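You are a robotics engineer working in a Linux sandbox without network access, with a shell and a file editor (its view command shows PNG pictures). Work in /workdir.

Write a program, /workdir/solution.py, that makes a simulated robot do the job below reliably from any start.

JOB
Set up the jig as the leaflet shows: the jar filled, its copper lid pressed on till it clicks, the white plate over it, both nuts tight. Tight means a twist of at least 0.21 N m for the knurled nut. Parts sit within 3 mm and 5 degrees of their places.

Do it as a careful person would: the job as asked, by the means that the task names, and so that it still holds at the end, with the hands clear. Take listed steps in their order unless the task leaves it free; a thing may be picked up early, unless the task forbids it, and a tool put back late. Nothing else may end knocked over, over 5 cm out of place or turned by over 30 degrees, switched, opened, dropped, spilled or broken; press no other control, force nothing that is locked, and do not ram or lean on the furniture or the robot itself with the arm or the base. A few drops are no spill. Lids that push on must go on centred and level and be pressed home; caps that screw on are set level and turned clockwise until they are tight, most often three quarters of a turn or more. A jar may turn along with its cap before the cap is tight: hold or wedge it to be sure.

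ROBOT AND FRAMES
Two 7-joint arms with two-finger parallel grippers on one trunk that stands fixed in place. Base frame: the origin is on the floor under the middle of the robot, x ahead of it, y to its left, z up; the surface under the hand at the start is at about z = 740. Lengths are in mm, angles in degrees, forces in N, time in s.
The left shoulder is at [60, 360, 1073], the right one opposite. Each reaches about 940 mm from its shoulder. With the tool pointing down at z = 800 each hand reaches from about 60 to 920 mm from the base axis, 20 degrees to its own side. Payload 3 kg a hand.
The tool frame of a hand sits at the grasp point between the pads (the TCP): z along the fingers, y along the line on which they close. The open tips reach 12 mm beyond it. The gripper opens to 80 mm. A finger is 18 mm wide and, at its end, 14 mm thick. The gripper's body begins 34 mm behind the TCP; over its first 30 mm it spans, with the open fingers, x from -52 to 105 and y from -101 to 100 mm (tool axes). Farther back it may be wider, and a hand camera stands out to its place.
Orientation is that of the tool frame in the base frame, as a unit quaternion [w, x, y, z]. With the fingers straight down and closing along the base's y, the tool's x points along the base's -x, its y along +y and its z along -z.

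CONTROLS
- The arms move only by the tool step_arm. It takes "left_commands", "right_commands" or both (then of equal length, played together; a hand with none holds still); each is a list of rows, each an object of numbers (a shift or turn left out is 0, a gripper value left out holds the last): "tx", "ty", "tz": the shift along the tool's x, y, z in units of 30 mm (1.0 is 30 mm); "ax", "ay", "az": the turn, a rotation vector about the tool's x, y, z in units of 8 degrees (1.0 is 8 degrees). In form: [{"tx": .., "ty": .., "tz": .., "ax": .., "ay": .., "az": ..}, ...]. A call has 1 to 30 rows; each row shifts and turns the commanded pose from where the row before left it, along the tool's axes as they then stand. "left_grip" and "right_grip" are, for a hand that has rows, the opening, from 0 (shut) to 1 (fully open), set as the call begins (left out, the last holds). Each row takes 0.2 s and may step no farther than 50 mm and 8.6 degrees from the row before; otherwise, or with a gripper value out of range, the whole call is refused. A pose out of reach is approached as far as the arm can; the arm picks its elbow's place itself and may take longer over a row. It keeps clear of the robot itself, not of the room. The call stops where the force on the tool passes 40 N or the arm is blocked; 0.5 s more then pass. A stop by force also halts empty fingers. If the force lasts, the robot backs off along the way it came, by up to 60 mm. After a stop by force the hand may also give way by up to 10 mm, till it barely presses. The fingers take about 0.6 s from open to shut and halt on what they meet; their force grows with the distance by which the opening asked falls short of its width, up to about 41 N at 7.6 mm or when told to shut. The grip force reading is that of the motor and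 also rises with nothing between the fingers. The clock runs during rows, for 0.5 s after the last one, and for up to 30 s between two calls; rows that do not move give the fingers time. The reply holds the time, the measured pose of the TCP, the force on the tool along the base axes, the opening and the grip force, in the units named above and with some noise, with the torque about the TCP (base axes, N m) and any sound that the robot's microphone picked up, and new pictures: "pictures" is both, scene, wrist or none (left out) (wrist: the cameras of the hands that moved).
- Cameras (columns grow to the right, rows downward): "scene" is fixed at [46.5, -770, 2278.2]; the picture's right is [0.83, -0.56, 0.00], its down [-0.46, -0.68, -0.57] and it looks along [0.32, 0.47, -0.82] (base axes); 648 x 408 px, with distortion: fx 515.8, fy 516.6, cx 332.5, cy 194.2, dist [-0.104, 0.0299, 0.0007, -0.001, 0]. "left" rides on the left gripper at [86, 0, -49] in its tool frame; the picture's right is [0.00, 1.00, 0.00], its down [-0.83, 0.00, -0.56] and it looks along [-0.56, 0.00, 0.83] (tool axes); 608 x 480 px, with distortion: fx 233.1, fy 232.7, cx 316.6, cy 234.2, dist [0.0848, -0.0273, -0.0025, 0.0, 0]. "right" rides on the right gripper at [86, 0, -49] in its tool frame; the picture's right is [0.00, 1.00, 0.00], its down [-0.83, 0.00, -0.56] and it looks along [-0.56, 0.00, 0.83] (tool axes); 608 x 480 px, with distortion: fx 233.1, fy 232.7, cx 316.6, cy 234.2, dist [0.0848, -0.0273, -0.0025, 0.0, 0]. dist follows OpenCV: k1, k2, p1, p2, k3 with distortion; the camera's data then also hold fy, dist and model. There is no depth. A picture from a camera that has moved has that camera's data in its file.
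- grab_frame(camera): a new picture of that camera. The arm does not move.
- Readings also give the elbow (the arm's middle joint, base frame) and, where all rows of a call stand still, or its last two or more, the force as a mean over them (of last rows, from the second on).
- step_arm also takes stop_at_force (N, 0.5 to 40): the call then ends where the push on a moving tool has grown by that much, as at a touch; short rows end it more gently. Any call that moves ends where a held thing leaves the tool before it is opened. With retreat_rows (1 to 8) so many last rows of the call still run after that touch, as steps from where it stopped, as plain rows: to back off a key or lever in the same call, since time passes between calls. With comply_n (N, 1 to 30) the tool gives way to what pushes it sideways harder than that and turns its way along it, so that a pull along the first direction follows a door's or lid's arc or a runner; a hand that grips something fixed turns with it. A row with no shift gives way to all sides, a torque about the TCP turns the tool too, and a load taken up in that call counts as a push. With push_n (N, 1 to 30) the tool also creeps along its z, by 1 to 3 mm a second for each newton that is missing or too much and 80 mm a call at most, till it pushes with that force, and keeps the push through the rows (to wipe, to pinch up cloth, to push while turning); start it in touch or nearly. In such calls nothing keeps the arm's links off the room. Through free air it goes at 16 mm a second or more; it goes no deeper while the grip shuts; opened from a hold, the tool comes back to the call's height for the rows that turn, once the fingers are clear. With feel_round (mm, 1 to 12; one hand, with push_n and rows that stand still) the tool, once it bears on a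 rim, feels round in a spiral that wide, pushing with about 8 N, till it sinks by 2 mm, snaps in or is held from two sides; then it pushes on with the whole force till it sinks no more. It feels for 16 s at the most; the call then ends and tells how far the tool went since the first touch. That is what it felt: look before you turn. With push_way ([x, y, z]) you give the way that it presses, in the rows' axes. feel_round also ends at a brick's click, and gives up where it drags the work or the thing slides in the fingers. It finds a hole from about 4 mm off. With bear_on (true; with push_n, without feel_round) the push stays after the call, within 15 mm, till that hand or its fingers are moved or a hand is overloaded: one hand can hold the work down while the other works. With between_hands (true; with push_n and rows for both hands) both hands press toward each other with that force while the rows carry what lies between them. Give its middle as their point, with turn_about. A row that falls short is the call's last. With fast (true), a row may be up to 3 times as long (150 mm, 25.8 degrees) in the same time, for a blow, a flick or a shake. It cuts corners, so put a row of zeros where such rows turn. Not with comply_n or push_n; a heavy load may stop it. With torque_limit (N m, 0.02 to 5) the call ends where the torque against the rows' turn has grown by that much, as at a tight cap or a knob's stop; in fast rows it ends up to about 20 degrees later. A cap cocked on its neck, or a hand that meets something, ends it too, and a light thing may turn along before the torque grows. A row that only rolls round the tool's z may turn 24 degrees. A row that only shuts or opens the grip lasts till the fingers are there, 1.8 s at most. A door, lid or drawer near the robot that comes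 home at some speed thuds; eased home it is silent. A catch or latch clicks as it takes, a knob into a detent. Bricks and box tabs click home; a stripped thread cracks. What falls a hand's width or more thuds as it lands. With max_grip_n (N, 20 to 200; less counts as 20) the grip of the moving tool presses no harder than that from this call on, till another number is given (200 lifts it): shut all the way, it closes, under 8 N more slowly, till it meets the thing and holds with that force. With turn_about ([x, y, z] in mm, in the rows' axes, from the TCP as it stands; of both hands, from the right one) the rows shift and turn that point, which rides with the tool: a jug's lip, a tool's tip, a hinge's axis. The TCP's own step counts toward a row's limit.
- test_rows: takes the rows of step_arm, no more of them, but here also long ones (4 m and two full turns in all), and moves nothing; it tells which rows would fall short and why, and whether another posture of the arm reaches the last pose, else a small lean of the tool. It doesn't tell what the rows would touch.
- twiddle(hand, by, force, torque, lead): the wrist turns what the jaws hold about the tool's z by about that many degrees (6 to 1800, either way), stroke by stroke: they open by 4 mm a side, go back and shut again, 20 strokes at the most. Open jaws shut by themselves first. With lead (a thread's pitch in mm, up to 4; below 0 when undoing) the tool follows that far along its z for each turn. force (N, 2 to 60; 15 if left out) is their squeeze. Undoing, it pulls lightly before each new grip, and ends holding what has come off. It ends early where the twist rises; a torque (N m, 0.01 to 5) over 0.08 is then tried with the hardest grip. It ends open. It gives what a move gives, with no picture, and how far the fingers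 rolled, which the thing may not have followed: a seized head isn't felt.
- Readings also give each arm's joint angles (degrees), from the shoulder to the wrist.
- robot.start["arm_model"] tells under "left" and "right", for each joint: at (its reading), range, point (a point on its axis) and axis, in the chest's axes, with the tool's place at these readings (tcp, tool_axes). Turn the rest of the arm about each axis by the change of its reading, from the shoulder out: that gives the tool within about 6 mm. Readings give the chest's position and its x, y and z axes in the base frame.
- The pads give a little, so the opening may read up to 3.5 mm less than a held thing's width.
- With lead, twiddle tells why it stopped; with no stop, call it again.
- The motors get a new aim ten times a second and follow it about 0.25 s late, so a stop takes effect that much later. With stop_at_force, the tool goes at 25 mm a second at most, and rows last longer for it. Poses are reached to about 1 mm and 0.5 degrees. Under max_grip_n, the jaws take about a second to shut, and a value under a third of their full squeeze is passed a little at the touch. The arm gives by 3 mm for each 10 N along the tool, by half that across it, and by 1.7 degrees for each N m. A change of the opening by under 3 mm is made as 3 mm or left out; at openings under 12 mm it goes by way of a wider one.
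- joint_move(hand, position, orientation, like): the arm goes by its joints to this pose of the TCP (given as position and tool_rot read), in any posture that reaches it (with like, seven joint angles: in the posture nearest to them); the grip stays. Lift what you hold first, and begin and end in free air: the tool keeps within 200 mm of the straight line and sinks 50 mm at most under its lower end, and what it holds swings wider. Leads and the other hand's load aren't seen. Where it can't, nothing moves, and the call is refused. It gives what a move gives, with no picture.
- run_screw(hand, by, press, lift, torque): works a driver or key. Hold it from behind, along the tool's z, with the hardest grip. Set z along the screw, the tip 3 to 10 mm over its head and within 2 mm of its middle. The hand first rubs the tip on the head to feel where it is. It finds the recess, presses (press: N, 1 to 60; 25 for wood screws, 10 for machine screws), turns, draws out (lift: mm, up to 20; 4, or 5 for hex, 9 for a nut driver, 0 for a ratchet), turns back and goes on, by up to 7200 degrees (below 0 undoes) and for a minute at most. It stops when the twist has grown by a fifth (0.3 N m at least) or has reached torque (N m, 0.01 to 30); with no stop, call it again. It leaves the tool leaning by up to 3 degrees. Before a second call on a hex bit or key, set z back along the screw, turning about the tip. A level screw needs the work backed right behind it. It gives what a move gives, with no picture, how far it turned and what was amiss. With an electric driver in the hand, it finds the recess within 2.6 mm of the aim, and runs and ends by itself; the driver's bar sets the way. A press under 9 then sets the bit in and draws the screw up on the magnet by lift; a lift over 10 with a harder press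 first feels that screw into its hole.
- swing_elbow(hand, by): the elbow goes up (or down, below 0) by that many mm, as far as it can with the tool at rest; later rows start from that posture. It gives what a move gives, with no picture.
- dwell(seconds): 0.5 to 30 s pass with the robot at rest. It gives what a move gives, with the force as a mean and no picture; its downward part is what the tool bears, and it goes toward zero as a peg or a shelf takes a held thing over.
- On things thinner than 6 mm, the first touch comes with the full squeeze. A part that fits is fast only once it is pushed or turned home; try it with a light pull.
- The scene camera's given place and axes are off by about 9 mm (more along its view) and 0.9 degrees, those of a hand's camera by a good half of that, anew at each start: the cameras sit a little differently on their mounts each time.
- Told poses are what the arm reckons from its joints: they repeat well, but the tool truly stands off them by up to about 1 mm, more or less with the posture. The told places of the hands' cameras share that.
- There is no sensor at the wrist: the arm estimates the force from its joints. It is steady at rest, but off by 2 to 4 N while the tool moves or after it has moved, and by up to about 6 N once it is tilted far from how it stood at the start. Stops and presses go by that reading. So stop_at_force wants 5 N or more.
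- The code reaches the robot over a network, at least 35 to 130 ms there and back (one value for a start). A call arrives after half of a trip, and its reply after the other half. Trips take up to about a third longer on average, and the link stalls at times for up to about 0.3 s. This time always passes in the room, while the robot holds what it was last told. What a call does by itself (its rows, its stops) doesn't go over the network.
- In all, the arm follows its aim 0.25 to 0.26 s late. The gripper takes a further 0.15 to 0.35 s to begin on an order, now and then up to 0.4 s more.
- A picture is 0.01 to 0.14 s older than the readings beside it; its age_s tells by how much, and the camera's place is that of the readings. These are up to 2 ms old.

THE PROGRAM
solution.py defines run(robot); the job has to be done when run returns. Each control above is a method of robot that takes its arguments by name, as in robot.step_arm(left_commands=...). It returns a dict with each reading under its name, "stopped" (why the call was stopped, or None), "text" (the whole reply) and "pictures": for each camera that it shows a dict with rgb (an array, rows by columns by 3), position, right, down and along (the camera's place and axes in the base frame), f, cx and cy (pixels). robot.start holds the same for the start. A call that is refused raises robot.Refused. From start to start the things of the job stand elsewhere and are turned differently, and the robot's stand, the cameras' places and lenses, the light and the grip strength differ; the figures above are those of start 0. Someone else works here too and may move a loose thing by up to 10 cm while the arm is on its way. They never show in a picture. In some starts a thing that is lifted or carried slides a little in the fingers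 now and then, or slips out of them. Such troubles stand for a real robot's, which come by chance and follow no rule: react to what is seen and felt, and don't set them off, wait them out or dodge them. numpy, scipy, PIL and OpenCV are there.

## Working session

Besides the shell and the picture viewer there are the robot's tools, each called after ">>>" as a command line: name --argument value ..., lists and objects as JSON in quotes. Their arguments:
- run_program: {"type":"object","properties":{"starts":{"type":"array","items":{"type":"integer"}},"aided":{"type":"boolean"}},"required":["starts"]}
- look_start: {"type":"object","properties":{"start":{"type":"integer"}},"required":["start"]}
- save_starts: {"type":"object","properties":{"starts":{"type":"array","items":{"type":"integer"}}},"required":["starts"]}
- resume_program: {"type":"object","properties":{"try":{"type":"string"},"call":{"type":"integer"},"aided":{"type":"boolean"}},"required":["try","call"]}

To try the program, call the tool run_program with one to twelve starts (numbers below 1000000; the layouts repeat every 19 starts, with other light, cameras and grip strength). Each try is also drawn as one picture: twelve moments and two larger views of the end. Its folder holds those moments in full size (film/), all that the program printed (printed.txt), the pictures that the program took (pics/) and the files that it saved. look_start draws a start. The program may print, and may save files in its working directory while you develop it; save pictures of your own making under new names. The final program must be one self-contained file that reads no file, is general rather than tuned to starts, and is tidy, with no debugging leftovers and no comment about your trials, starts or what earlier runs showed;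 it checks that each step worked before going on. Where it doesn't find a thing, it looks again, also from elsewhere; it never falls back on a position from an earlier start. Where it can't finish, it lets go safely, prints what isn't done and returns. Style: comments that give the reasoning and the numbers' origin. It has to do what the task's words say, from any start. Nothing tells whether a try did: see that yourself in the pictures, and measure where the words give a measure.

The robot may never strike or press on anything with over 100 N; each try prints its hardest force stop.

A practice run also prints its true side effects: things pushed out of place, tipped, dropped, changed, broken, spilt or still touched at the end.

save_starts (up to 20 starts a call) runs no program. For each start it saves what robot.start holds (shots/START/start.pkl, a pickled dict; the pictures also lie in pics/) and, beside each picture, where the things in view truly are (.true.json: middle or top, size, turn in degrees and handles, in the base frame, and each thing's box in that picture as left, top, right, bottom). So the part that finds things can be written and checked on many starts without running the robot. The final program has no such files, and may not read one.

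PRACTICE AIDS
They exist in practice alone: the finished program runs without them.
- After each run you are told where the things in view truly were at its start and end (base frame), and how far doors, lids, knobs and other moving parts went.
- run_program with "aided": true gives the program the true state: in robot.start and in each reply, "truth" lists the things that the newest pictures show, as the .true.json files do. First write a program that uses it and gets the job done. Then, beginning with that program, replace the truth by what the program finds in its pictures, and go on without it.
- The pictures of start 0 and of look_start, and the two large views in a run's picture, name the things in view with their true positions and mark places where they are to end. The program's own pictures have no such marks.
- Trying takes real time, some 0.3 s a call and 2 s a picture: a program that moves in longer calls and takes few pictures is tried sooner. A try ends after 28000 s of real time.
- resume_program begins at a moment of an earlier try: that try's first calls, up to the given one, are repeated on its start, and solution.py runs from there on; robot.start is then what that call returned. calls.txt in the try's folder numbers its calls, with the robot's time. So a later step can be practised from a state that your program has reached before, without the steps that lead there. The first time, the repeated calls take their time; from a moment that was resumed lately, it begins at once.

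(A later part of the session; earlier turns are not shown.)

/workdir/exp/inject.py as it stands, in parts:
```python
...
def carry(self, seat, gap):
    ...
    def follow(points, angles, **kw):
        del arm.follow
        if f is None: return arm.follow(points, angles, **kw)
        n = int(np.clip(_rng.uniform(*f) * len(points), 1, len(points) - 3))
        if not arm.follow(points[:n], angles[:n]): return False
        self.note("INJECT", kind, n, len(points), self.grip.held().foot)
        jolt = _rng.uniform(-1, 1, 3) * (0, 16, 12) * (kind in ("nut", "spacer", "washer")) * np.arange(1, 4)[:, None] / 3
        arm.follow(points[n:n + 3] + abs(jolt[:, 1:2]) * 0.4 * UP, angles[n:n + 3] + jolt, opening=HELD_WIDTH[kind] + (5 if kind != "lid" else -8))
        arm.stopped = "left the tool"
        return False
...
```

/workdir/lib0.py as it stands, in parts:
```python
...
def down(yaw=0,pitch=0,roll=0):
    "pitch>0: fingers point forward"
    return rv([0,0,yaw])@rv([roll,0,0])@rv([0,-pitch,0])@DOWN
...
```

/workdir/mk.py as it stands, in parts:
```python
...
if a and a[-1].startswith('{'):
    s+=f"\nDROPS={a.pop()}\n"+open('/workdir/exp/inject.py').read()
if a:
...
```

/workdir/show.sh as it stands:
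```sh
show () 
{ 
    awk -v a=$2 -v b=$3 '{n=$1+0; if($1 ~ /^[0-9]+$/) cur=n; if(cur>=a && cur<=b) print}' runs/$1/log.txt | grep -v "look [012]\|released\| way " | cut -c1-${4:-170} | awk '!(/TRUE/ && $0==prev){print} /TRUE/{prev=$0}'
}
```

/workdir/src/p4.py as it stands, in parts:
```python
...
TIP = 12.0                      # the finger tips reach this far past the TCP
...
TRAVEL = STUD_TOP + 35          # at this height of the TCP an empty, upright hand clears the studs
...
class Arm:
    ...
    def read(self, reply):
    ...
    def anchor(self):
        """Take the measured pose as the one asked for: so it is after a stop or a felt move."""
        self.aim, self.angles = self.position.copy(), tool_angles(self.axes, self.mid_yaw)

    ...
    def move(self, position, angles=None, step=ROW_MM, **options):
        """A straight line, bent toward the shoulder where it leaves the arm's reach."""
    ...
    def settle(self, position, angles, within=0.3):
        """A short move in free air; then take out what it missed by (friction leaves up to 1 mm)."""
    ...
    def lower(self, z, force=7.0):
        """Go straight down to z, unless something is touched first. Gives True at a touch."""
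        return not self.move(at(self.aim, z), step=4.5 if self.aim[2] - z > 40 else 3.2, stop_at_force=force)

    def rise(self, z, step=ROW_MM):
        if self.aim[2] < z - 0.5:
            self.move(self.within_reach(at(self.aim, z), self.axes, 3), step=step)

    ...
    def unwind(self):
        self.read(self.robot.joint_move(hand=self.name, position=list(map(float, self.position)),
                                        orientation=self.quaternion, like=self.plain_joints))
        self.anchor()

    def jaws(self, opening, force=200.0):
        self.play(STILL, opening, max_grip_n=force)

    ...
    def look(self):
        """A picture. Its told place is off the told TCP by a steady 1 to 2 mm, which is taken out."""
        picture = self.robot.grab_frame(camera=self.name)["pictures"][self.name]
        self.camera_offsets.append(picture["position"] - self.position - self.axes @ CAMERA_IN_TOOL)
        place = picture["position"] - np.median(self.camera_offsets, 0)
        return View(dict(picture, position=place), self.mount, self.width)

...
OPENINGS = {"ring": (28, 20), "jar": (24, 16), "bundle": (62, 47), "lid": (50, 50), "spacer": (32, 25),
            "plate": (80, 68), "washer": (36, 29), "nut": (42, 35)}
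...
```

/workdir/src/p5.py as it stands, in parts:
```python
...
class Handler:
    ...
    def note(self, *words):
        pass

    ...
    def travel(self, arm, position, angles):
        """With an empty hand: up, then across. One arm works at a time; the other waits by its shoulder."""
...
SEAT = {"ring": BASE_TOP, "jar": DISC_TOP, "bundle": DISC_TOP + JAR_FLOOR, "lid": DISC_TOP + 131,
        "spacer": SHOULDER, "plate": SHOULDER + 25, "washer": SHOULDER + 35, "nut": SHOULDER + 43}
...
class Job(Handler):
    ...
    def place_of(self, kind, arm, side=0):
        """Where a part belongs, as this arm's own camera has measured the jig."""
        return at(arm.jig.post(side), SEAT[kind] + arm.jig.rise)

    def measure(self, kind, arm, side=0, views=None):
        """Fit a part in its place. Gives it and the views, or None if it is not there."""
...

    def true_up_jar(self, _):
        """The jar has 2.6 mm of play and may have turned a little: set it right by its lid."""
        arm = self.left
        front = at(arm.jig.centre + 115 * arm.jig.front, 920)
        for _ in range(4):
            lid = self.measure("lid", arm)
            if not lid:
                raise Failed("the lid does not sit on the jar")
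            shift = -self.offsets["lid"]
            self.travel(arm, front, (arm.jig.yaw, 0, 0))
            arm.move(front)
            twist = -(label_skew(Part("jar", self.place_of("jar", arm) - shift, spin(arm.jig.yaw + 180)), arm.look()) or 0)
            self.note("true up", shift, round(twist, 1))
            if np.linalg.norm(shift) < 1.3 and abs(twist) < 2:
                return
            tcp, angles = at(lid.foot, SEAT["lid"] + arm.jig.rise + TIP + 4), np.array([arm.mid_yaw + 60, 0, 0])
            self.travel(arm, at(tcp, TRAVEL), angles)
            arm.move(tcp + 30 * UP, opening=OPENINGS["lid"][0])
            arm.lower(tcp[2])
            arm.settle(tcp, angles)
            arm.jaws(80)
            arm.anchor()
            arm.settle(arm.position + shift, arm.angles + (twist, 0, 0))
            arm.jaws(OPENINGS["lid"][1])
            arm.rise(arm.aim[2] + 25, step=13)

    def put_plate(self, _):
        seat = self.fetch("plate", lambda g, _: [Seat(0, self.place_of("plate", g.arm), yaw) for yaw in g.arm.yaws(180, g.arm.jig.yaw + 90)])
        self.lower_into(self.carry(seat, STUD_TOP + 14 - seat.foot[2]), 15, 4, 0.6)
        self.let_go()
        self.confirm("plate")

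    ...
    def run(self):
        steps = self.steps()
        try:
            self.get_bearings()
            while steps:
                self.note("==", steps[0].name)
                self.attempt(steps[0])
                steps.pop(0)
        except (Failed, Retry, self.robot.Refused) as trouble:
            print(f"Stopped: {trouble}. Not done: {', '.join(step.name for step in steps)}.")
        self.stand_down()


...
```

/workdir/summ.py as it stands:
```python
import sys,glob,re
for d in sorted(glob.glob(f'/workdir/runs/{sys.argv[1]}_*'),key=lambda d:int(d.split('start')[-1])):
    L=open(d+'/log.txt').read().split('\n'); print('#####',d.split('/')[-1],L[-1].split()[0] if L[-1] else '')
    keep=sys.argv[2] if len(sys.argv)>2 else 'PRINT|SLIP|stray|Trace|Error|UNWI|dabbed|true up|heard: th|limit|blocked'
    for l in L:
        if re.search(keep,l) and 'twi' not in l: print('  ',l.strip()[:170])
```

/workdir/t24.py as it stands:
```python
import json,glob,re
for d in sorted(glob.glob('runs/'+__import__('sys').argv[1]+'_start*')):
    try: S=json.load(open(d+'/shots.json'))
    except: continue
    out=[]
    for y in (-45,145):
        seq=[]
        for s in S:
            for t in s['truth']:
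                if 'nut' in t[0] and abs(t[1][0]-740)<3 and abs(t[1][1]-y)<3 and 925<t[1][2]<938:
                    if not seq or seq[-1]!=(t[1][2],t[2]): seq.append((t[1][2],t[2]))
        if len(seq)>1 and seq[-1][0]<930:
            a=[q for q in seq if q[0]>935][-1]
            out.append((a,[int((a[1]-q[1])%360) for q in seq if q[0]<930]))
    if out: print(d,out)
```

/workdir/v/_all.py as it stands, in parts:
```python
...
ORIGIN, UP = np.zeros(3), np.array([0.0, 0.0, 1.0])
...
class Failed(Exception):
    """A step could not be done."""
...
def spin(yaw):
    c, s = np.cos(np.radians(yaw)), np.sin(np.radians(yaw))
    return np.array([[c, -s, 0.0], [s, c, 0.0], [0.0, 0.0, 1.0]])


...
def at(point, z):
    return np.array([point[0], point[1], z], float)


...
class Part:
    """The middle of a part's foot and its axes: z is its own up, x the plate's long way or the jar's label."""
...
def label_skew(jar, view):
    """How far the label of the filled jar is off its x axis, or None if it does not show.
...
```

View /workdir/runs/044_start29/film.png

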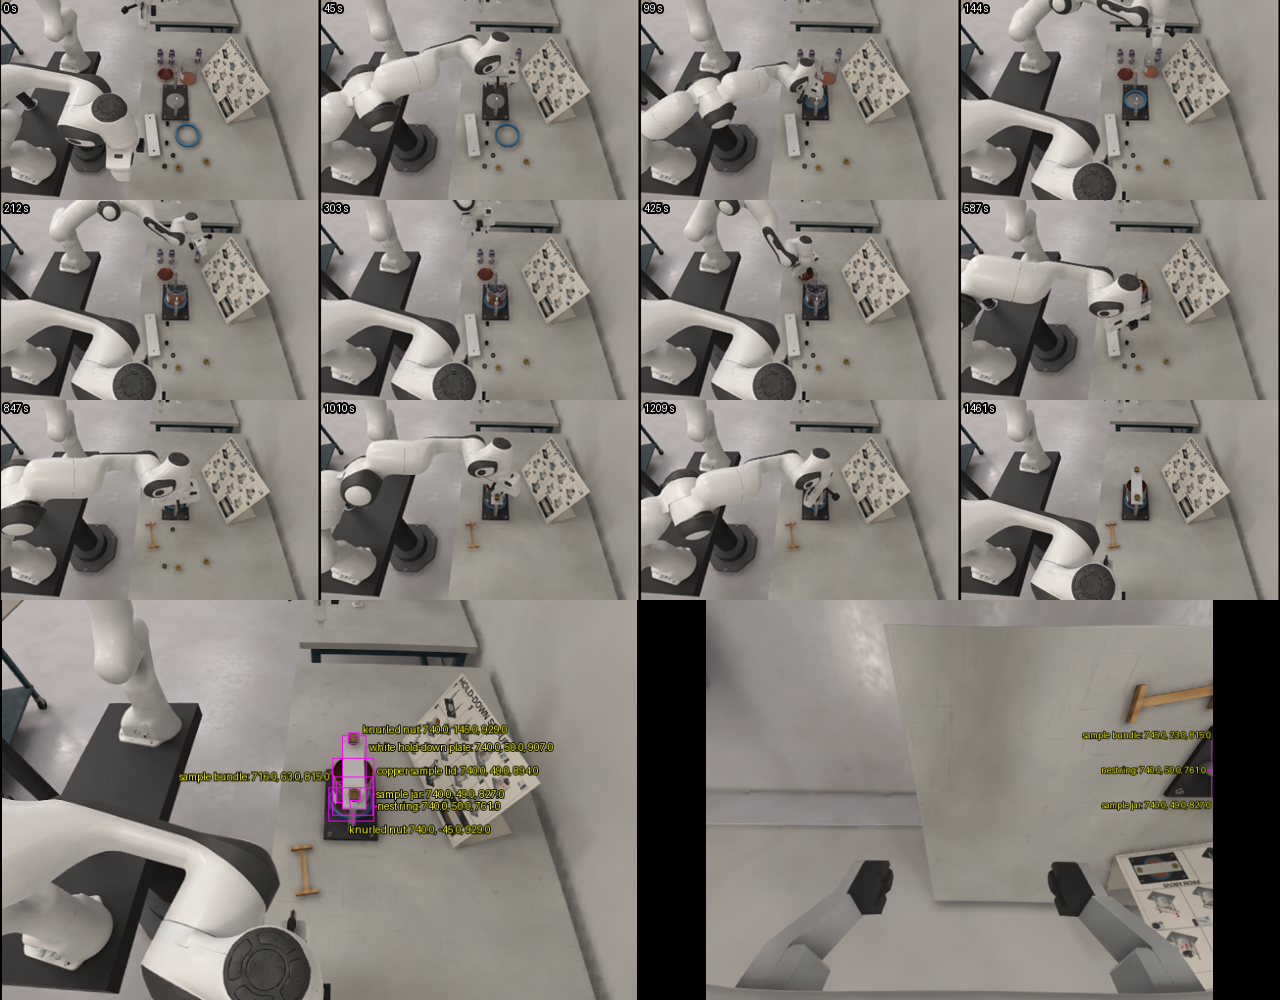

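>>> run_program --starts '[34,35,36,37,38,39,40]' --aided true

```text
start 34: the program ran to its end; ended at 1352 s after 616 calls; force stops 0; side effects: none; picture: runs/045_start34/film.png
truly, at the start (base frame, mm): nest ring middle [877.0, -189.0, 749.0], turned -113.0 degrees; sample jar middle [797.0, 286.0, 811.0], turned -71.0 degrees; white hold-down plate middle [581.0, -274.0, 759.0], turned -81.0 degrees; sample bundle middle [596.0, 394.0, 795.0], turned -94.0 degrees; sample bundle middle [704.0, 418.0, 795.0], turned -88.0 degrees; sample bundle middle [827.0, 448.0, 795.0], turned -79.0 degrees; black spacer middle [593.0, -76.0, 752.0], turned -69.0 degrees; thick washer middle [664.0, -267.0, 744.0], turned -69.0 degrees; black spacer middle [659.0, -88.0, 752.0], turned -107.0 degrees; thick washer middle [684.0, -316.0, 744.0], turned -117.0 degrees; copper sample lid middle [646.0, 270.0, 747.0], turned -83.0 degrees; knurled nut middle [737.0, -208.0, 748.0], turned -118.0 degrees; knurled nut middle [788.0, -325.0, 748.0], turned -80.0 degrees; plate rest middle [581.0, -274.0, 747.0], turned -81.0 degrees
truly, at the end (base frame, mm): nest ring middle [740.0, 51.0, 761.0], turned -121.0 degrees; sample jar middle [739.0, 50.0, 827.0], turned -89.0 degrees; white hold-down plate middle [740.0, 50.0, 907.0], turned -90.0 degrees; sample bundle middle [718.0, 66.0, 815.0], turned -90.0 degrees; sample bundle middle [763.0, 66.0, 815.0], turned -104.0 degrees; sample bundle middle [738.0, 25.0, 815.0], turned -109.0 degrees; thick washer middle [740.0, 145.0, 916.0], turned -112.0 degrees; copper sample lid middle [739.0, 50.0, 894.0], turned -82.0 degrees; knurled nut middle [740.0, 145.0, 929.0], turned -103.0 degrees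; plate rest middle [581.0, -274.0, 747.0], turned -81.0 degrees
114 bundle 1: the bundle slipped from the fingers; looking again
432 the left washer: the washer slipped from the fingers; looking again

start 35: the program ran to its end; ended at 1231 s after 541 calls; force stops 0; side effects: none; picture: runs/045_start35/film.png
truly, at the start (base frame, mm): nest ring middle [821.0, -191.0, 749.0], turned -95.0 degrees; sample jar middle [843.0, 280.0, 811.0], turned -87.0 degrees; white hold-down plate middle [600.0, -252.0, 759.0], turned -81.0 degrees; sample bundle middle [635.0, 382.0, 795.0], turned -85.0 degrees; sample bundle middle [703.0, 449.0, 795.0], turned -75.0 degrees; sample bundle middle [866.0, 429.0, 795.0], turned -63.0 degrees; black spacer middle [566.0, -41.0, 752.0], turned -77.0 degrees; thick washer middle [699.0, -290.0, 744.0], turned -88.0 degrees; black spacer middle [715.0, -91.0, 752.0], turned -97.0 degrees; thick washer middle [686.0, -360.0, 744.0], turned -58.0 degrees; copper sample lid middle [640.0, 255.0, 747.0], turned -101.0 degrees; knurled nut middle [753.0, -333.0, 748.0], turned -108.0 degrees; knurled nut middle [886.0, -315.0, 748.0], turned -117.0 degrees; plate rest middle [600.0, -252.0, 747.0], turned -81.0 degrees
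truly, at the end (base frame, mm): nest ring middle [740.0, 50.0, 761.0], turned -94.0 degrees; sample jar middle [740.0, 50.0, 827.0], turned -90.0 degrees; white hold-down plate middle [740.0, 50.0, 907.0], turned -90.0 degrees; sample bundle middle [742.0, 21.0, 815.0], turned -80.0 degrees; sample bundle middle [715.0, 62.0, 815.0], turned -79.0 degrees; thick washer middle [740.0, 146.0, 916.0], turned -59.0 degrees; copper sample lid middle [740.0, 50.0, 894.0], turned -104.0 degrees; knurled nut middle [740.0, -45.0, 929.0], turned -133.0 degrees; knurled nut middle [740.0, 145.0, 929.0], turned -127.0 degrees; plate rest middle [600.0, -252.0, 747.0], turned -81.0 degrees
324 the plate: the plate slipped from the fingers; looking again

start 36: the program ran to its end; ended at 1288 s after 555 calls; force stops 0; side effects: none; picture: runs/045_start36/film.png
truly, at the start (base frame, mm): nest ring middle [814.0, -152.0, 749.0], turned -91.0 degrees; sample jar middle [835.0, 274.0, 811.0], turned -49.0 degrees; white hold-down plate middle [571.0, -128.0, 759.0], turned -93.0 degrees; sample bundle middle [641.0, 458.0, 795.0], turned -97.0 degrees; sample bundle middle [713.0, 414.0, 795.0], turned -105.0 degrees; sample bundle middle [832.0, 395.0, 795.0], turned -66.0 degrees; black spacer middle [661.0, -127.0, 752.0], turned -85.0 degrees; thick washer middle [647.0, -174.0, 744.0], turned -73.0 degrees; black spacer middle [710.0, -183.0, 752.0], turned -79.0 degrees; thick washer middle [684.0, -322.0, 744.0], turned -102.0 degrees; copper sample lid middle [598.0, 187.0, 747.0], turned -90.0 degrees; knurled nut middle [815.0, -258.0, 748.0], turned -92.0 degrees; knurled nut middle [866.0, -304.0, 748.0], turned -79.0 degrees
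truly, at the end (base frame, mm): nest ring middle [740.0, 51.0, 761.0], turned -91.0 degrees; sample jar middle [740.0, 51.0, 827.0], turned -89.0 degrees; white hold-down plate middle [740.0, 50.0, 907.0], turned -90.0 degrees; sample bundle middle [743.0, 25.0, 815.0], turned -103.0 degrees; thick washer middle [740.0, 145.0, 916.0], turned -102.0 degrees; copper sample lid middle [740.0, 51.0, 894.0], turned -88.0 degrees; knurled nut middle [740.0, 145.0, 929.0], turned -104.0 degrees
291 the left spacer: the spacer at (710, -183) is not where it was; looking again

start 37: the program ran to its end; ended at 1243 s after 554 calls; force stops 0; side effects: none; picture: runs/045_start37/film.png
truly, at the start (base frame, mm): nest ring middle [799.0, -175.0, 749.0], turned -77.0 degrees; sample jar middle [835.0, 281.0, 811.0], turned -63.0 degrees; white hold-down plate middle [615.0, -138.0, 759.0], turned -89.0 degrees; sample bundle middle [587.0, 424.0, 795.0], turned -130.0 degrees; sample bundle middle [670.0, 436.0, 795.0], turned -67.0 degrees; sample bundle middle [773.0, 413.0, 795.0], turned -45.0 degrees; black spacer middle [672.0, -113.0, 752.0], turned -89.0 degrees; thick washer middle [684.0, -256.0, 744.0], turned -74.0 degrees; black spacer middle [681.0, -172.0, 752.0], turned -83.0 degrees; thick washer middle [722.0, -331.0, 744.0], turned -96.0 degrees; copper sample lid middle [644.0, 242.0, 747.0], turned -126.0 degrees; knurled nut middle [776.0, -334.0, 748.0], turned -97.0 degrees; knurled nut middle [857.0, -325.0, 748.0], turned -116.0 degrees; plate rest middle [615.0, -138.0, 747.0], turned -89.0 degrees
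truly, at the end (base frame, mm): nest ring middle [740.0, 49.0, 761.0], turned -75.0 degrees; sample jar middle [741.0, 50.0, 827.0], turned -91.0 degrees; white hold-down plate middle [741.0, 50.0, 907.0], turned -90.0 degrees; sample bundle middle [716.0, 58.0, 815.0], turned -136.0 degrees; sample bundle middle [742.0, 21.0, 815.0], turned -67.0 degrees; thick washer middle [740.0, -45.0, 916.0], turned -74.0 degrees; thick washer middle [740.0, 144.0, 916.0], turned -96.0 degrees; copper sample lid middle [741.0, 50.0, 894.0], turned -126.0 degrees; knurled nut middle [740.0, -45.0, 929.0], turned -124.0 degrees; knurled nut middle [740.0, 145.0, 929.0], turned -138.0 degrees
44 the ring: the ring at (799, -176) is not where it was; looking again

start 38: the program ran to its end; ended at 1131 s after 474 calls; force stops 0; side effects: none; picture: runs/045_start38/film.png
truly, at the start (base frame, mm): nest ring middle [847.0, -197.0, 749.0], turned -87.0 degrees; sample jar middle [804.0, 288.0, 811.0], turned -93.0 degrees; white hold-down plate middle [623.0, -185.0, 759.0], turned -87.0 degrees; sample bundle middle [593.0, 373.0, 795.0], turned -76.0 degrees; sample bundle middle [672.0, 378.0, 795.0], turned -93.0 degrees; sample bundle middle [798.0, 405.0, 795.0], turned -75.0 degrees; black spacer middle [795.0, -95.0, 752.0], turned -103.0 degrees; thick washer middle [739.0, -190.0, 744.0], turned -121.0 degrees; black spacer middle [755.0, -94.0, 752.0], turned -112.0 degrees; thick washer middle [719.0, -311.0, 744.0], turned -70.0 degrees; copper sample lid middle [598.0, 219.0, 747.0], turned -93.0 degrees; knurled nut middle [771.0, -340.0, 748.0], turned -84.0 degrees; knurled nut middle [823.0, -324.0, 748.0], turned -81.0 degrees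; plate rest middle [623.0, -185.0, 747.0], turned -87.0 degrees
truly, at the end (base frame, mm): nest ring middle [740.0, 49.0, 761.0], turned -87.0 degrees; sample jar middle [741.0, 48.0, 827.0], turned -92.0 degrees; white hold-down plate middle [741.0, 50.0, 907.0], turned -90.0 degrees; sample bundle middle [741.0, 23.0, 815.0], turned -76.0 degrees; thick washer middle [740.0, 145.0, 916.0], turned -70.0 degrees; copper sample lid middle [741.0, 48.0, 894.0], turned -95.0 degrees; knurled nut middle [740.0, 145.0, 929.0], turned -109.0 degrees; knurled nut middle [740.0, -45.0, 929.0], turned -103.0 degrees

start 39: the program ran to its end; ended at 1234 s after 534 calls; force stops 0; side effects: none; picture: runs/045_start39/film.png
truly, at the start (base frame, mm): nest ring middle [810.0, -155.0, 749.0], turned -86.0 degrees; sample jar middle [801.0, 234.0, 811.0], turned -65.0 degrees; white hold-down plate middle [597.0, -220.0, 759.0], turned -79.0 degrees; sample bundle middle [631.0, 399.0, 795.0], turned -124.0 degrees; sample bundle middle [715.0, 376.0, 795.0], turned -60.0 degrees; sample bundle middle [922.0, 371.0, 795.0], turned -25.0 degrees; black spacer middle [652.0, -16.0, 752.0], turned -77.0 degrees; thick washer middle [683.0, -289.0, 744.0], turned -87.0 degrees; black spacer middle [708.0, -120.0, 752.0], turned -92.0 degrees; thick washer middle [704.0, -355.0, 744.0], turned -60.0 degrees; copper sample lid middle [634.0, 245.0, 747.0], turned -97.0 degrees; knurled nut middle [741.0, -300.0, 748.0], turned -55.0 degrees; knurled nut middle [894.0, -308.0, 748.0], turned -90.0 degrees; plate rest middle [597.0, -220.0, 747.0], turned -79.0 degrees
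truly, at the end (base frame, mm): nest ring middle [740.0, 51.0, 761.0], turned -85.0 degrees; sample jar middle [740.0, 51.0, 827.0], turned -90.0 degrees; white hold-down plate middle [740.0, 50.0, 907.0], turned -90.0 degrees; sample bundle middle [747.0, 24.0, 815.0], turned -90.0 degrees; thick washer middle [741.0, 145.0, 916.0], turned -60.0 degrees; copper sample lid middle [740.0, 51.0, 894.0], turned -95.0 degrees; knurled nut middle [740.0, 145.0, 929.0], turned -118.0 degrees

start 40: the program ran to its end; ended at 1111 s after 506 calls; force stops 0; side effects: none; picture: runs/045_start40/film.png
truly, at the start (base frame, mm): nest ring middle [828.0, -162.0, 749.0], turned -99.0 degrees; sample jar middle [797.0, 249.0, 811.0], turned -75.0 degrees; white hold-down plate middle [577.0, -127.0, 759.0], turned -87.0 degrees; sample bundle middle [621.0, 377.0, 795.0], turned -92.0 degrees; sample bundle middle [641.0, 447.0, 795.0], turned -86.0 degrees; sample bundle middle [718.0, 457.0, 795.0], turned -27.0 degrees; black spacer middle [650.0, -78.0, 752.0], turned -102.0 degrees; thick washer middle [655.0, -257.0, 744.0], turned -108.0 degrees; black spacer middle [712.0, -127.0, 752.0], turned -58.0 degrees; thick washer middle [811.0, -306.0, 744.0], turned -86.0 degrees; copper sample lid middle [606.0, 211.0, 747.0], turned -94.0 degrees; knurled nut middle [735.0, -326.0, 748.0], turned -84.0 degrees; knurled nut middle [857.0, -311.0, 748.0], turned -80.0 degrees
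truly, at the end (base frame, mm): nest ring middle [741.0, 50.0, 761.0], turned -103.0 degrees; sample jar middle [740.0, 50.0, 827.0], turned -89.0 degrees; white hold-down plate middle [740.0, 50.0, 907.0], turned -90.0 degrees; thick washer middle [740.0, 145.0, 916.0], turned -68.0 degrees; copper sample lid middle [740.0, 50.0, 894.0], turned -90.0 degrees; knurled nut middle [740.0, 145.0, 929.0], turned -105.0 degrees
```

```bash
cd /workdir; python summ.py 045 'PRINT|SLIP|Trace|Error|UNWI|dabbed|true up|heard: th|limit|blocked|leant|caught|reach|pull'; python t24.py 045; . ./show.sh; show 045_start38 190 260 120 | grep -v plan
```

```text
##### 045_start34 TRUE
   113 SLIP bundle 27.7 [684.8 370.3 763.5] stopped in row 6 (left hand):
   114 PRINT bundle 1: the bundle slipped from the fingers; looking again
   284 true up [-0.4 -1.7 -0. ] 0.8
   310 true up [ 0.4  0.4 -0. ] 0.2
   431 ['heard: thud', 'stopped in row 28 (right hand): the held thing left the tool']
   431 SLIP washer 0.0 [691.7 187.6 923. ] stopped in row 28 (right hand)
   432 PRINT the left washer: the washer slipped from the fingers; looking again
##### 045_start35 TRUE
   219 true up [ 1.3  1.4 -0. ] -3.2
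   246 true up [ 0.4  1.3 -0. ] 0.2
   266 true up [-0.4  0.  -0. ] 0.8
   323 SLIP plate 0.0 [ 617.7 -161.7  766.6] stopped in row 8 (right hand):
   324 PRINT the plate: the plate slipped from the fingers; looking again
##### 045_start36 TRUE
   230 true up [-0.7 -2.3 -0. ] -0.8
   257 true up [ 0.3 -0.8 -0. ] 1.2
   291 PRINT the left spacer: the spacer at (710, -183) is not where it was; looking again
##### 045_start37 TRUE
   44 PRINT the ring: the ring at (799, -176) is not where it was; looking again
   115 caught [689.2  40.5 903.3] 15.5
   116 dabbed 0 [0. 0. 0.] [688.8  40.7 899.2]
   259 true up [ 1.2  2.6 -0. ] 1.2
   283 true up [-1.4  1.8 -0. ] -4.2
   310 true up [-0.6 -0.  -0. ] 0.2
##### 045_start38 TRUE
   218 true up [-0.8  0.3 -0. ] 1.2
   237 caught [740.4 -45.5 959.9] 45.1
   238 dabbed 0 [0. 0. 0.] [740.4 -45.7 956. ]
   263 caught [739.7 144.3 962.3] 47.7
   266 dabbed 2 [1.5 0.  0. ] [741.4 145.7 957.9]
##### 045_start39 TRUE
   215 true up [ 1.5  1.8 -0. ] 1.2
   242 true up [ 0.7 -2.2 -0. ] -3.2
   266 true up [-0.2 -0.7 -0. ] 0.8
   287 caught [738.4 -44.3 955.5] 46.8
   288 dabbed 0 [0. 0. 0.] [739.1 -44.7 952.8]
   315 caught [739.4 145.4 960.2] 45.2
   316 dabbed 0 [0. 0. 0.] [739.3 145.4 956.4]
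   445 caught [740.2 145.6 951.9] 7.2
   446 dabbed 0 [0. 0. 0.] [740.2 145.8 947.8]
##### 045_start40 TRUE
   59 caught [685.1  73.7 776. ] 4.4
   64 dabbed 4 [-0.8  1.3  0. ] [683.6  72.5 772.3]
   228 true up [-1.6 -1.2 -0. ] 3.2
   255 true up [-0.3 -0.1 -0. ] -1.8
runs/045_start34 [((936.0, -118.0), [27]), ((936.0, -76.0), [27])]
runs/045_start35 [((936.0, -107.0), [26]), ((936.0, -103.0), [24])]
runs/045_start36 [((936.0, -92.0), [26]), ((936.0, -77.0), [27])]
runs/045_start37 [((936.0, -99.0), [25]), ((936.0, -111.0), [27])]
runs/045_start38 [((936.0, -77.0), [26]), ((936.0, -83.0), [26])]
runs/045_start39 [((936.0, -54.0), [29]), ((936.0, -90.0), [28])]
runs/045_start40 [((936.0, -84.0), [28]), ((936.0, -76.0), [29])]
192 grip 70.4 [597.8 219.9 755.9] [-0.6  2.2 -1.5]
195 INHAND lid [739.4  48.8 918.8] seen [0.3 0.3 0. ] 0.1 0.83 true off [ 1.  -0.  -0.8] tilt 0
200 touch [738.5  49.2 904. ] 1.9 [ 1.9 -0.6  0. ]
      201 ['heard: snap']
201 push [739.3  48.5 902.7] 0.6 [-1.4  1.8 22.2]
202 ease [739.   48.5 902.8] [1.8 0.8 4.2]
207 confirm lid [ 0.5 -1.   0.1] 0.0 0.86 2
      TRUE [(741, 48, 894, 0)]
207 == truing up the jar
215 confirm lid [ 0.8 -0.3 -0.3] 0.0 0.77 4
      TRUE [(741, 48, 827, 0, -92.0)]
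218 true up [-0.8  0.3 -0. ] 1.2
218 == the right spacer
234 grip 19.0 [795.7 -94.9 765.6] [0.9 2.  0.2]
236 INHAND spacer [740.7 -45.8 961.7] seen [ 2.9  0.  -0.1] 0.1 1.0 true off [-0.2 -0.3  0.3] tilt 0
237 caught [740.4 -45.5 959.9] 45.1
238 dabbed 0 [0. 0. 0.] [740.4 -45.7 956. ]
239 touch [740.1 -45.3 915.2] 0.4 [1.4 2.1 0.7]
244 confirm spacer [ 0.2 -0.  -0.1] 0.0 0.76 2
      TRUE [(740, -45, 890, 0), (755, -94, 752, 0)]
244 == the left spacer
255 grip 19.4 [755.2 -91.8 765.5] [1.  1.2 0.3]
258 INHAND spacer [740.2 143.6 963. ] seen [ 2.3 -0.4 -0.6] 0.5 1.0 true off [-1.3  0.1 -2. ] tilt 1
```

```bash
cd /workdir
python - <<'E'
p5=open('src/p5.py').read()
old=p5[p5.index("    def true_up_jar("):p5.index("    def put_plate(")]
new='''    def jar_error(self, arm):
        """The lid as it sits on the jar, and the shift and the turn that would set the jar exactly right."""
        lid = self.measure("lid", arm)
        if not lid:
            raise Failed("the lid does not sit on the jar")
        jar = Part("jar", self.place_of("jar", arm) + self.offsets["lid"], spin(arm.jig.yaw + 180))
        for distance, z in ((115, 920), (150, 900), (135, 945)):
            front = at(arm.jig.centre + distance * arm.jig.front, z)
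            self.travel(arm, front, (arm.jig.yaw, 0, 0))
            arm.move(front)
            skew = label_skew(jar, arm.look())
            if skew is not None:
                break
        # If the label does not show now, the jar keeps the turn that it was given by its label when it was set down.
        return lid, -self.offsets["lid"], -(skew or 0.0)

    def true_up_jar(self, _):
        """The jar has 2.6 mm of play and may have turned a little: set it right by its lid."""
        arm = self.left
        # Aim for well under half of the 3 mm and 5 degrees allowed; settle for a little more if that takes long.
        for mm, degrees in [(1.3, 2.0)] * 4 + [(2.0, 3.0)] * 2 + [(2.6, 4.0)] * 2:
            lid, shift, twist = self.jar_error(arm)
            self.note("true up", shift, round(twist, 1))
            if np.linalg.norm(shift) < mm and abs(twist) < degrees:
                return
            tcp, angles = at(lid.foot, SEAT["lid"] + arm.jig.rise + TIP + 4), np.array([arm.mid_yaw + 60, 0, 0])
            self.travel(arm, at(tcp, TRAVEL), angles)
            arm.move(tcp + 30 * UP, opening=OPENINGS["lid"][0])
            arm.lower(tcp[2])
            arm.settle(tcp, angles)
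            arm.jaws(80)
            arm.anchor()
            arm.settle(arm.position + shift, arm.angles + (twist, 0, 0))
            arm.jaws(OPENINGS["lid"][1])
            arm.rise(arm.aim[2] + 25, step=13)
        raise Failed("the jar could not be set right")

'''
p5=p5.replace(old,new)
p5=p5.replace("except (Failed, Retry, self.robot.Refused) as trouble:\n            print(f\"Stopped","except (Failed, Retry, self.robot.Refused, ValueError) as trouble:    # ValueError: a fit with nothing to go by\n            print(f\"Stopped")
open('src/p5.py','w').write(p5)
p4=open('src/p4.py').read()
old=p4[p4.index("        self.read(self.robot.joint_move("):p4.index("    def jaws(")]
new='''        with contextlib.suppress(self.robot.Refused):
            self.read(self.robot.joint_move(hand=self.name, position=list(map(float, self.position)),
                                            orientation=self.quaternion, like=self.plain_joints))
        self.anchor()

'''
p4=p4.replace(old,new)
open('src/p4.py','w').write(p4)
s=open('exp/inject.py').read()
s=s.replace("n = int(np.clip(_rng.uniform(*f) * len(points), 1, len(points) - 3))","n = int(np.clip(_rng.uniform(*f) * len(points) if f[0] > 0 else len(points) + _rng.uniform(*f), 1, len(points) - 3))")
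s=s.replace('* (kind in ("nut", "spacer", "washer"))','* (kind in ("nut", "spacer", "washer") and f[0] > 0)')
open('exp/inject.py','w').write(s)
E
python mk.py '{"skip":("bundle","tru","tight"),"spacer":[(-13,-3),None,(-13,-3)],"washer":[(-16,-3),(-16,-3),None,(-16,-3),(-16,-3)],"nut":[(-16,-3),(-16,-3),None,(-16,-3),(-16,-3)]}'; python -c "import solution"; cat inj.py
```

```text
import sys,glob,re
for d in sorted(glob.glob(f'/workdir/runs/{sys.argv[1]}_*'),key=lambda d:int(d.split('start')[-1])):
    L=open(d+'/log.txt').read().split('\n'); print('#####',d.split('/')[-1]); last=None; want=False
    for l in L:
        l=re.sub(' +',' ',l.strip())
        if l.startswith('TRUE'):
            if want and l!=last: print('     ',l[:150]); last=l
            want=False; continue
        want=bool(re.search('stray|survey',l))
        if 'slipped from' in l: continue
        if re.search('INJECT|PRINT|stray|Trace|Error|UNWI|dabbed|limit|blocked|stopped in row \d+ .*force',l) or ('plan' in l and 'tilt 0 ' not in l) or ('SLIP' in l and 'stopped' in l): print('  ',l[:150])
```

>>> run_program --starts '[3,4,6,7]' --aided true

```text
start 3: the program ran to its end; ended at 1327 s after 808 calls; force stops 0; side effects: none; picture: runs/046_start3/film.png
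truly, at the start (base frame, mm): nest ring middle [834.0, -143.0, 749.0], turned -84.0 degrees; sample jar middle [791.0, 254.0, 811.0], turned -91.0 degrees; white hold-down plate middle [618.0, -278.0, 759.0], turned -84.0 degrees; sample bundle middle [631.0, 451.0, 795.0], turned -116.0 degrees; sample bundle middle [716.0, 381.0, 795.0], turned -76.0 degrees; sample bundle middle [811.0, 361.0, 795.0], turned -78.0 degrees; black spacer middle [617.0, -85.0, 752.0], turned -61.0 degrees; thick washer middle [729.0, -200.0, 744.0], turned -94.0 degrees; black spacer middle [569.0, -84.0, 752.0], turned -72.0 degrees; thick washer middle [732.0, -369.0, 744.0], turned -75.0 degrees; copper sample lid middle [608.0, 241.0, 747.0], turned -106.0 degrees; knurled nut middle [770.0, -252.0, 748.0], turned -73.0 degrees; knurled nut middle [786.0, -341.0, 748.0], turned -123.0 degrees; plate rest middle [618.0, -278.0, 747.0], turned -84.0 degrees
truly, at the end (base frame, mm): nest ring middle [740.0, 50.0, 761.0], turned -84.0 degrees; sample jar middle [738.0, 49.0, 827.0], turned -92.0 degrees; white hold-down plate middle [618.0, -278.0, 759.0], turned -84.0 degrees; sample bundle middle [631.0, 451.0, 795.0], turned -116.0 degrees; sample bundle middle [716.0, 381.0, 795.0], turned -76.0 degrees; sample bundle middle [811.0, 361.0, 795.0], turned -78.0 degrees; black spacer middle [692.0, 137.0, 764.0], turned 151.0 degrees; thick washer middle [729.0, -200.0, 744.0], turned -94.0 degrees; black spacer middle [740.0, -45.0, 890.0], turned -72.0 degrees; thick washer middle [732.0, -369.0, 744.0], turned -75.0 degrees; copper sample lid middle [738.0, 49.0, 894.0], turned -109.0 degrees; knurled nut middle [770.0, -252.0, 748.0], turned -73.0 degrees; knurled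 nut middle [786.0, -341.0, 748.0], turned -123.0 degrees; plate rest middle [618.0, -278.0, 747.0], turned -84.0 degrees
135 the right spacer: the spacer slipped from the fingers; looking again
252 the left spacer: the spacer slipped from the fingers; looking again
806 Stopped: no spacer was found. Not done: the left spacer, the plate, the right washer, the left washer, the right nut, the left nut.

start 4: the program ran to its end; ended at 1898 s after 1090 calls; force stops 0; side effects: jig nut was dropped, not set down; jig nut was dropped, not set down; picture: runs/046_start4/film.png
truly, at the start (base frame, mm): nest ring middle [829.0, -141.0, 749.0], turned -109.0 degrees; sample jar middle [814.0, 287.0, 811.0], turned -78.0 degrees; white hold-down plate middle [603.0, -188.0, 759.0], turned -87.0 degrees; sample bundle middle [631.0, 460.0, 795.0], turned -101.0 degrees; sample bundle middle [708.0, 466.0, 795.0], turned -87.0 degrees; sample bundle middle [817.0, 430.0, 795.0], turned -25.0 degrees; black spacer middle [651.0, -25.0, 752.0], turned -70.0 degrees; thick washer middle [736.0, -267.0, 744.0], turned -80.0 degrees; black spacer middle [669.0, -159.0, 752.0], turned -89.0 degrees; thick washer middle [687.0, -259.0, 744.0], turned -93.0 degrees; copper sample lid middle [647.0, 327.0, 747.0], turned -61.0 degrees; knurled nut middle [881.0, -288.0, 748.0], turned -99.0 degrees; knurled nut middle [804.0, -273.0, 748.0], turned -59.0 degrees; plate rest middle [603.0, -188.0, 747.0], turned -87.0 degrees
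truly, at the end (base frame, mm): nest ring middle [739.0, 50.0, 761.0], turned -109.0 degrees; sample jar middle [738.0, 50.0, 827.0], turned -94.0 degrees; white hold-down plate middle [740.0, 50.0, 907.0], turned -90.0 degrees; sample bundle middle [631.0, 460.0, 795.0], turned -101.0 degrees; sample bundle middle [708.0, 466.0, 795.0], turned -87.0 degrees; sample bundle middle [817.0, 430.0, 795.0], turned -25.0 degrees; thick washer middle [740.0, -45.0, 916.0], turned -81.0 degrees; thick washer middle [695.0, 139.0, 756.0], turned 164.0 degrees; copper sample lid middle [738.0, 50.0, 894.0], turned -65.0 degrees; knurled nut middle [740.0, -45.0, 936.0], turned -105.0 degrees; knurled nut middle [740.0, 145.0, 936.0], turned -65.0 degrees
142 the right spacer: the spacer slipped from the fingers; looking again
247 the left spacer: the spacer slipped from the fingers; looking again
344 the right washer: the washer slipped from the fingers; looking again
391 the right washer: the washer slipped from the fingers; looking again
463 the left washer: the washer slipped from the fingers; looking again
866 FAILED the left washer no washer was found
882 the right nut: the nut slipped from the fingers; looking again
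931 the right nut: the nut slipped from the fingers; looking again
989 the left nut: the nut slipped from the fingers; looking again
1032 the left nut: the nut slipped from the fingers; looking again

start 6: the program ran to its end; ended at 1984 s after 1341 calls; force stops 0; side effects: none; picture: runs/046_start6/film.png
truly, at the start (base frame, mm): nest ring middle [797.0, -173.0, 749.0], turned -82.0 degrees; sample jar middle [806.0, 258.0, 811.0], turned -53.0 degrees; white hold-down plate middle [600.0, -182.0, 759.0], turned -93.0 degrees; sample bundle middle [607.0, 441.0, 795.0], turned -86.0 degrees; sample bundle middle [707.0, 401.0, 795.0], turned -92.0 degrees; sample bundle middle [884.0, 424.0, 795.0], turned -79.0 degrees; black spacer middle [677.0, -149.0, 752.0], turned -120.0 degrees; thick washer middle [665.0, -283.0, 744.0], turned -79.0 degrees; black spacer middle [695.0, -228.0, 752.0], turned -91.0 degrees; thick washer middle [779.0, -363.0, 744.0], turned -85.0 degrees; copper sample lid middle [648.0, 303.0, 747.0], turned -92.0 degrees; knurled nut middle [756.0, -311.0, 748.0], turned -84.0 degrees; knurled nut middle [847.0, -347.0, 748.0], turned -79.0 degrees; plate rest middle [600.0, -182.0, 747.0], turned -93.0 degrees
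truly, at the end (base frame, mm): nest ring middle [740.0, 49.0, 761.0], turned -82.0 degrees; sample jar middle [738.0, 49.0, 827.0], turned -94.0 degrees; white hold-down plate middle [600.0, -182.0, 759.0], turned -93.0 degrees; sample bundle middle [607.0, 441.0, 795.0], turned -86.0 degrees; sample bundle middle [707.0, 401.0, 795.0], turned -92.0 degrees; sample bundle middle [884.0, 424.0, 795.0], turned -79.0 degrees; thick washer middle [665.0, -283.0, 744.0], turned -79.0 degrees; black spacer middle [741.0, -73.0, 764.0], turned -91.0 degrees; thick washer middle [779.0, -363.0, 744.0], turned -85.0 degrees; knurled nut middle [756.0, -311.0, 748.0], turned -84.0 degrees; knurled nut middle [847.0, -347.0, 748.0], turned -79.0 degrees
54 the ring: the ring slipped from the fingers; looking again
202 the right spacer: the spacer slipped from the fingers; looking again
1339 Stopped: no spacer was found. Not done: the left spacer, the plate, the right washer, the left washer, the right nut, the left nut.

start 7: the program ran to its end; ended at 949 s after 540 calls; force stops 0; side effects: none; picture: runs/046_start7/film.png
truly, at the start (base frame, mm): nest ring middle [837.0, -175.0, 749.0], turned -101.0 degrees; sample jar middle [838.0, 274.0, 811.0], turned -114.0 degrees; white hold-down plate middle [588.0, -194.0, 759.0], turned -84.0 degrees; sample bundle middle [609.0, 387.0, 795.0], turned -147.0 degrees; sample bundle middle [698.0, 463.0, 795.0], turned -68.0 degrees; sample bundle middle [835.0, 440.0, 795.0], turned -83.0 degrees; black spacer middle [651.0, -28.0, 752.0], turned -105.0 degrees; thick washer middle [712.0, -253.0, 744.0], turned -126.0 degrees; black spacer middle [666.0, -161.0, 752.0], turned -109.0 degrees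; thick washer middle [638.0, -370.0, 744.0], turned -102.0 degrees; copper sample lid middle [609.0, 200.0, 747.0], turned -80.0 degrees; knurled nut middle [745.0, -341.0, 748.0], turned -76.0 degrees; knurled nut middle [892.0, -290.0, 748.0], turned -79.0 degrees; plate rest middle [588.0, -194.0, 747.0], turned -84.0 degrees
truly, at the end (base frame, mm): nest ring middle [741.0, 50.0, 761.0], turned -101.0 degrees; sample jar middle [742.0, 51.0, 827.0], turned -91.0 degrees; white hold-down plate middle [588.0, -194.0, 759.0], turned -84.0 degrees; sample bundle middle [609.0, 387.0, 795.0], turned -147.0 degrees; sample bundle middle [698.0, 463.0, 795.0], turned -68.0 degrees; sample bundle middle [835.0, 440.0, 795.0], turned -83.0 degrees; black spacer middle [725.0, 296.0, 750.0], turned 90.0 degrees; thick washer middle [712.0, -253.0, 744.0], turned -126.0 degrees; black spacer middle [740.0, -45.0, 890.0], turned -109.0 degrees; thick washer middle [638.0, -370.0, 744.0], turned -102.0 degrees; copper sample lid middle [742.0, 51.0, 894.0], turned -79.0 degrees; knurled nut middle [745.0, -341.0, 748.0], turned -76.0 degrees; knurled nut middle [892.0, -290.0, 748.0], turned -79.0 degrees
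77 the jar: the jar at (838, 274) is not where it was; looking again
181 the right spacer: the spacer slipped from the fingers; looking again
246 the left spacer: the spacer slipped from the fingers; looking again
538 Stopped: no way was found to put the spacer in place. Not done: the left spacer, the plate, the right washer, the left washer, the right nut, the left nut.
```

```bash
cd /workdir; ls; wc -l src/*.py; cat build.sh
```

```text
build.sh
cal0.npy
cal1.py
cal2.py
cal3.py
dev.py
exp
exp.py
fell.py
geo.py
inj.py
kin.py
lib0.py
mk.py
mont.py
pics
plans.sh
runs
shots
show.sh
solution.py
src
src_v1
src_v2
src_v3
src_v4
src_v5
start0
summ.py
t1.py
t10.py
t11.py
t12.py
t13.py
t14.py
t15.py
t16.py
t17.py
t18.py
t19.py
t2.py
t20.py
t21.py
t22.py
t23.py
t24.py
t25.py
t26.py
t27.py
t28.py
t29.py
t3.py
t30.py
t31.py
t32.py
t33.py
t34.py
t35.py
t4.py
t5.py
t6.py
t7.py
t8.py
t9.py
v
vis0.py
   127 src/p1.py
   237 src/p2.py
   478 src/p3.py
   351 src/p4.py
   821 src/p5.py
    49 src/z_dev.py
  2063 total
cd /workdir; if [ "$1" = final ]; then cat src/p*.py > solution.py; else cat src/p*.py src/z_dev.py > solution.py; fi; python -c "import solution"
```

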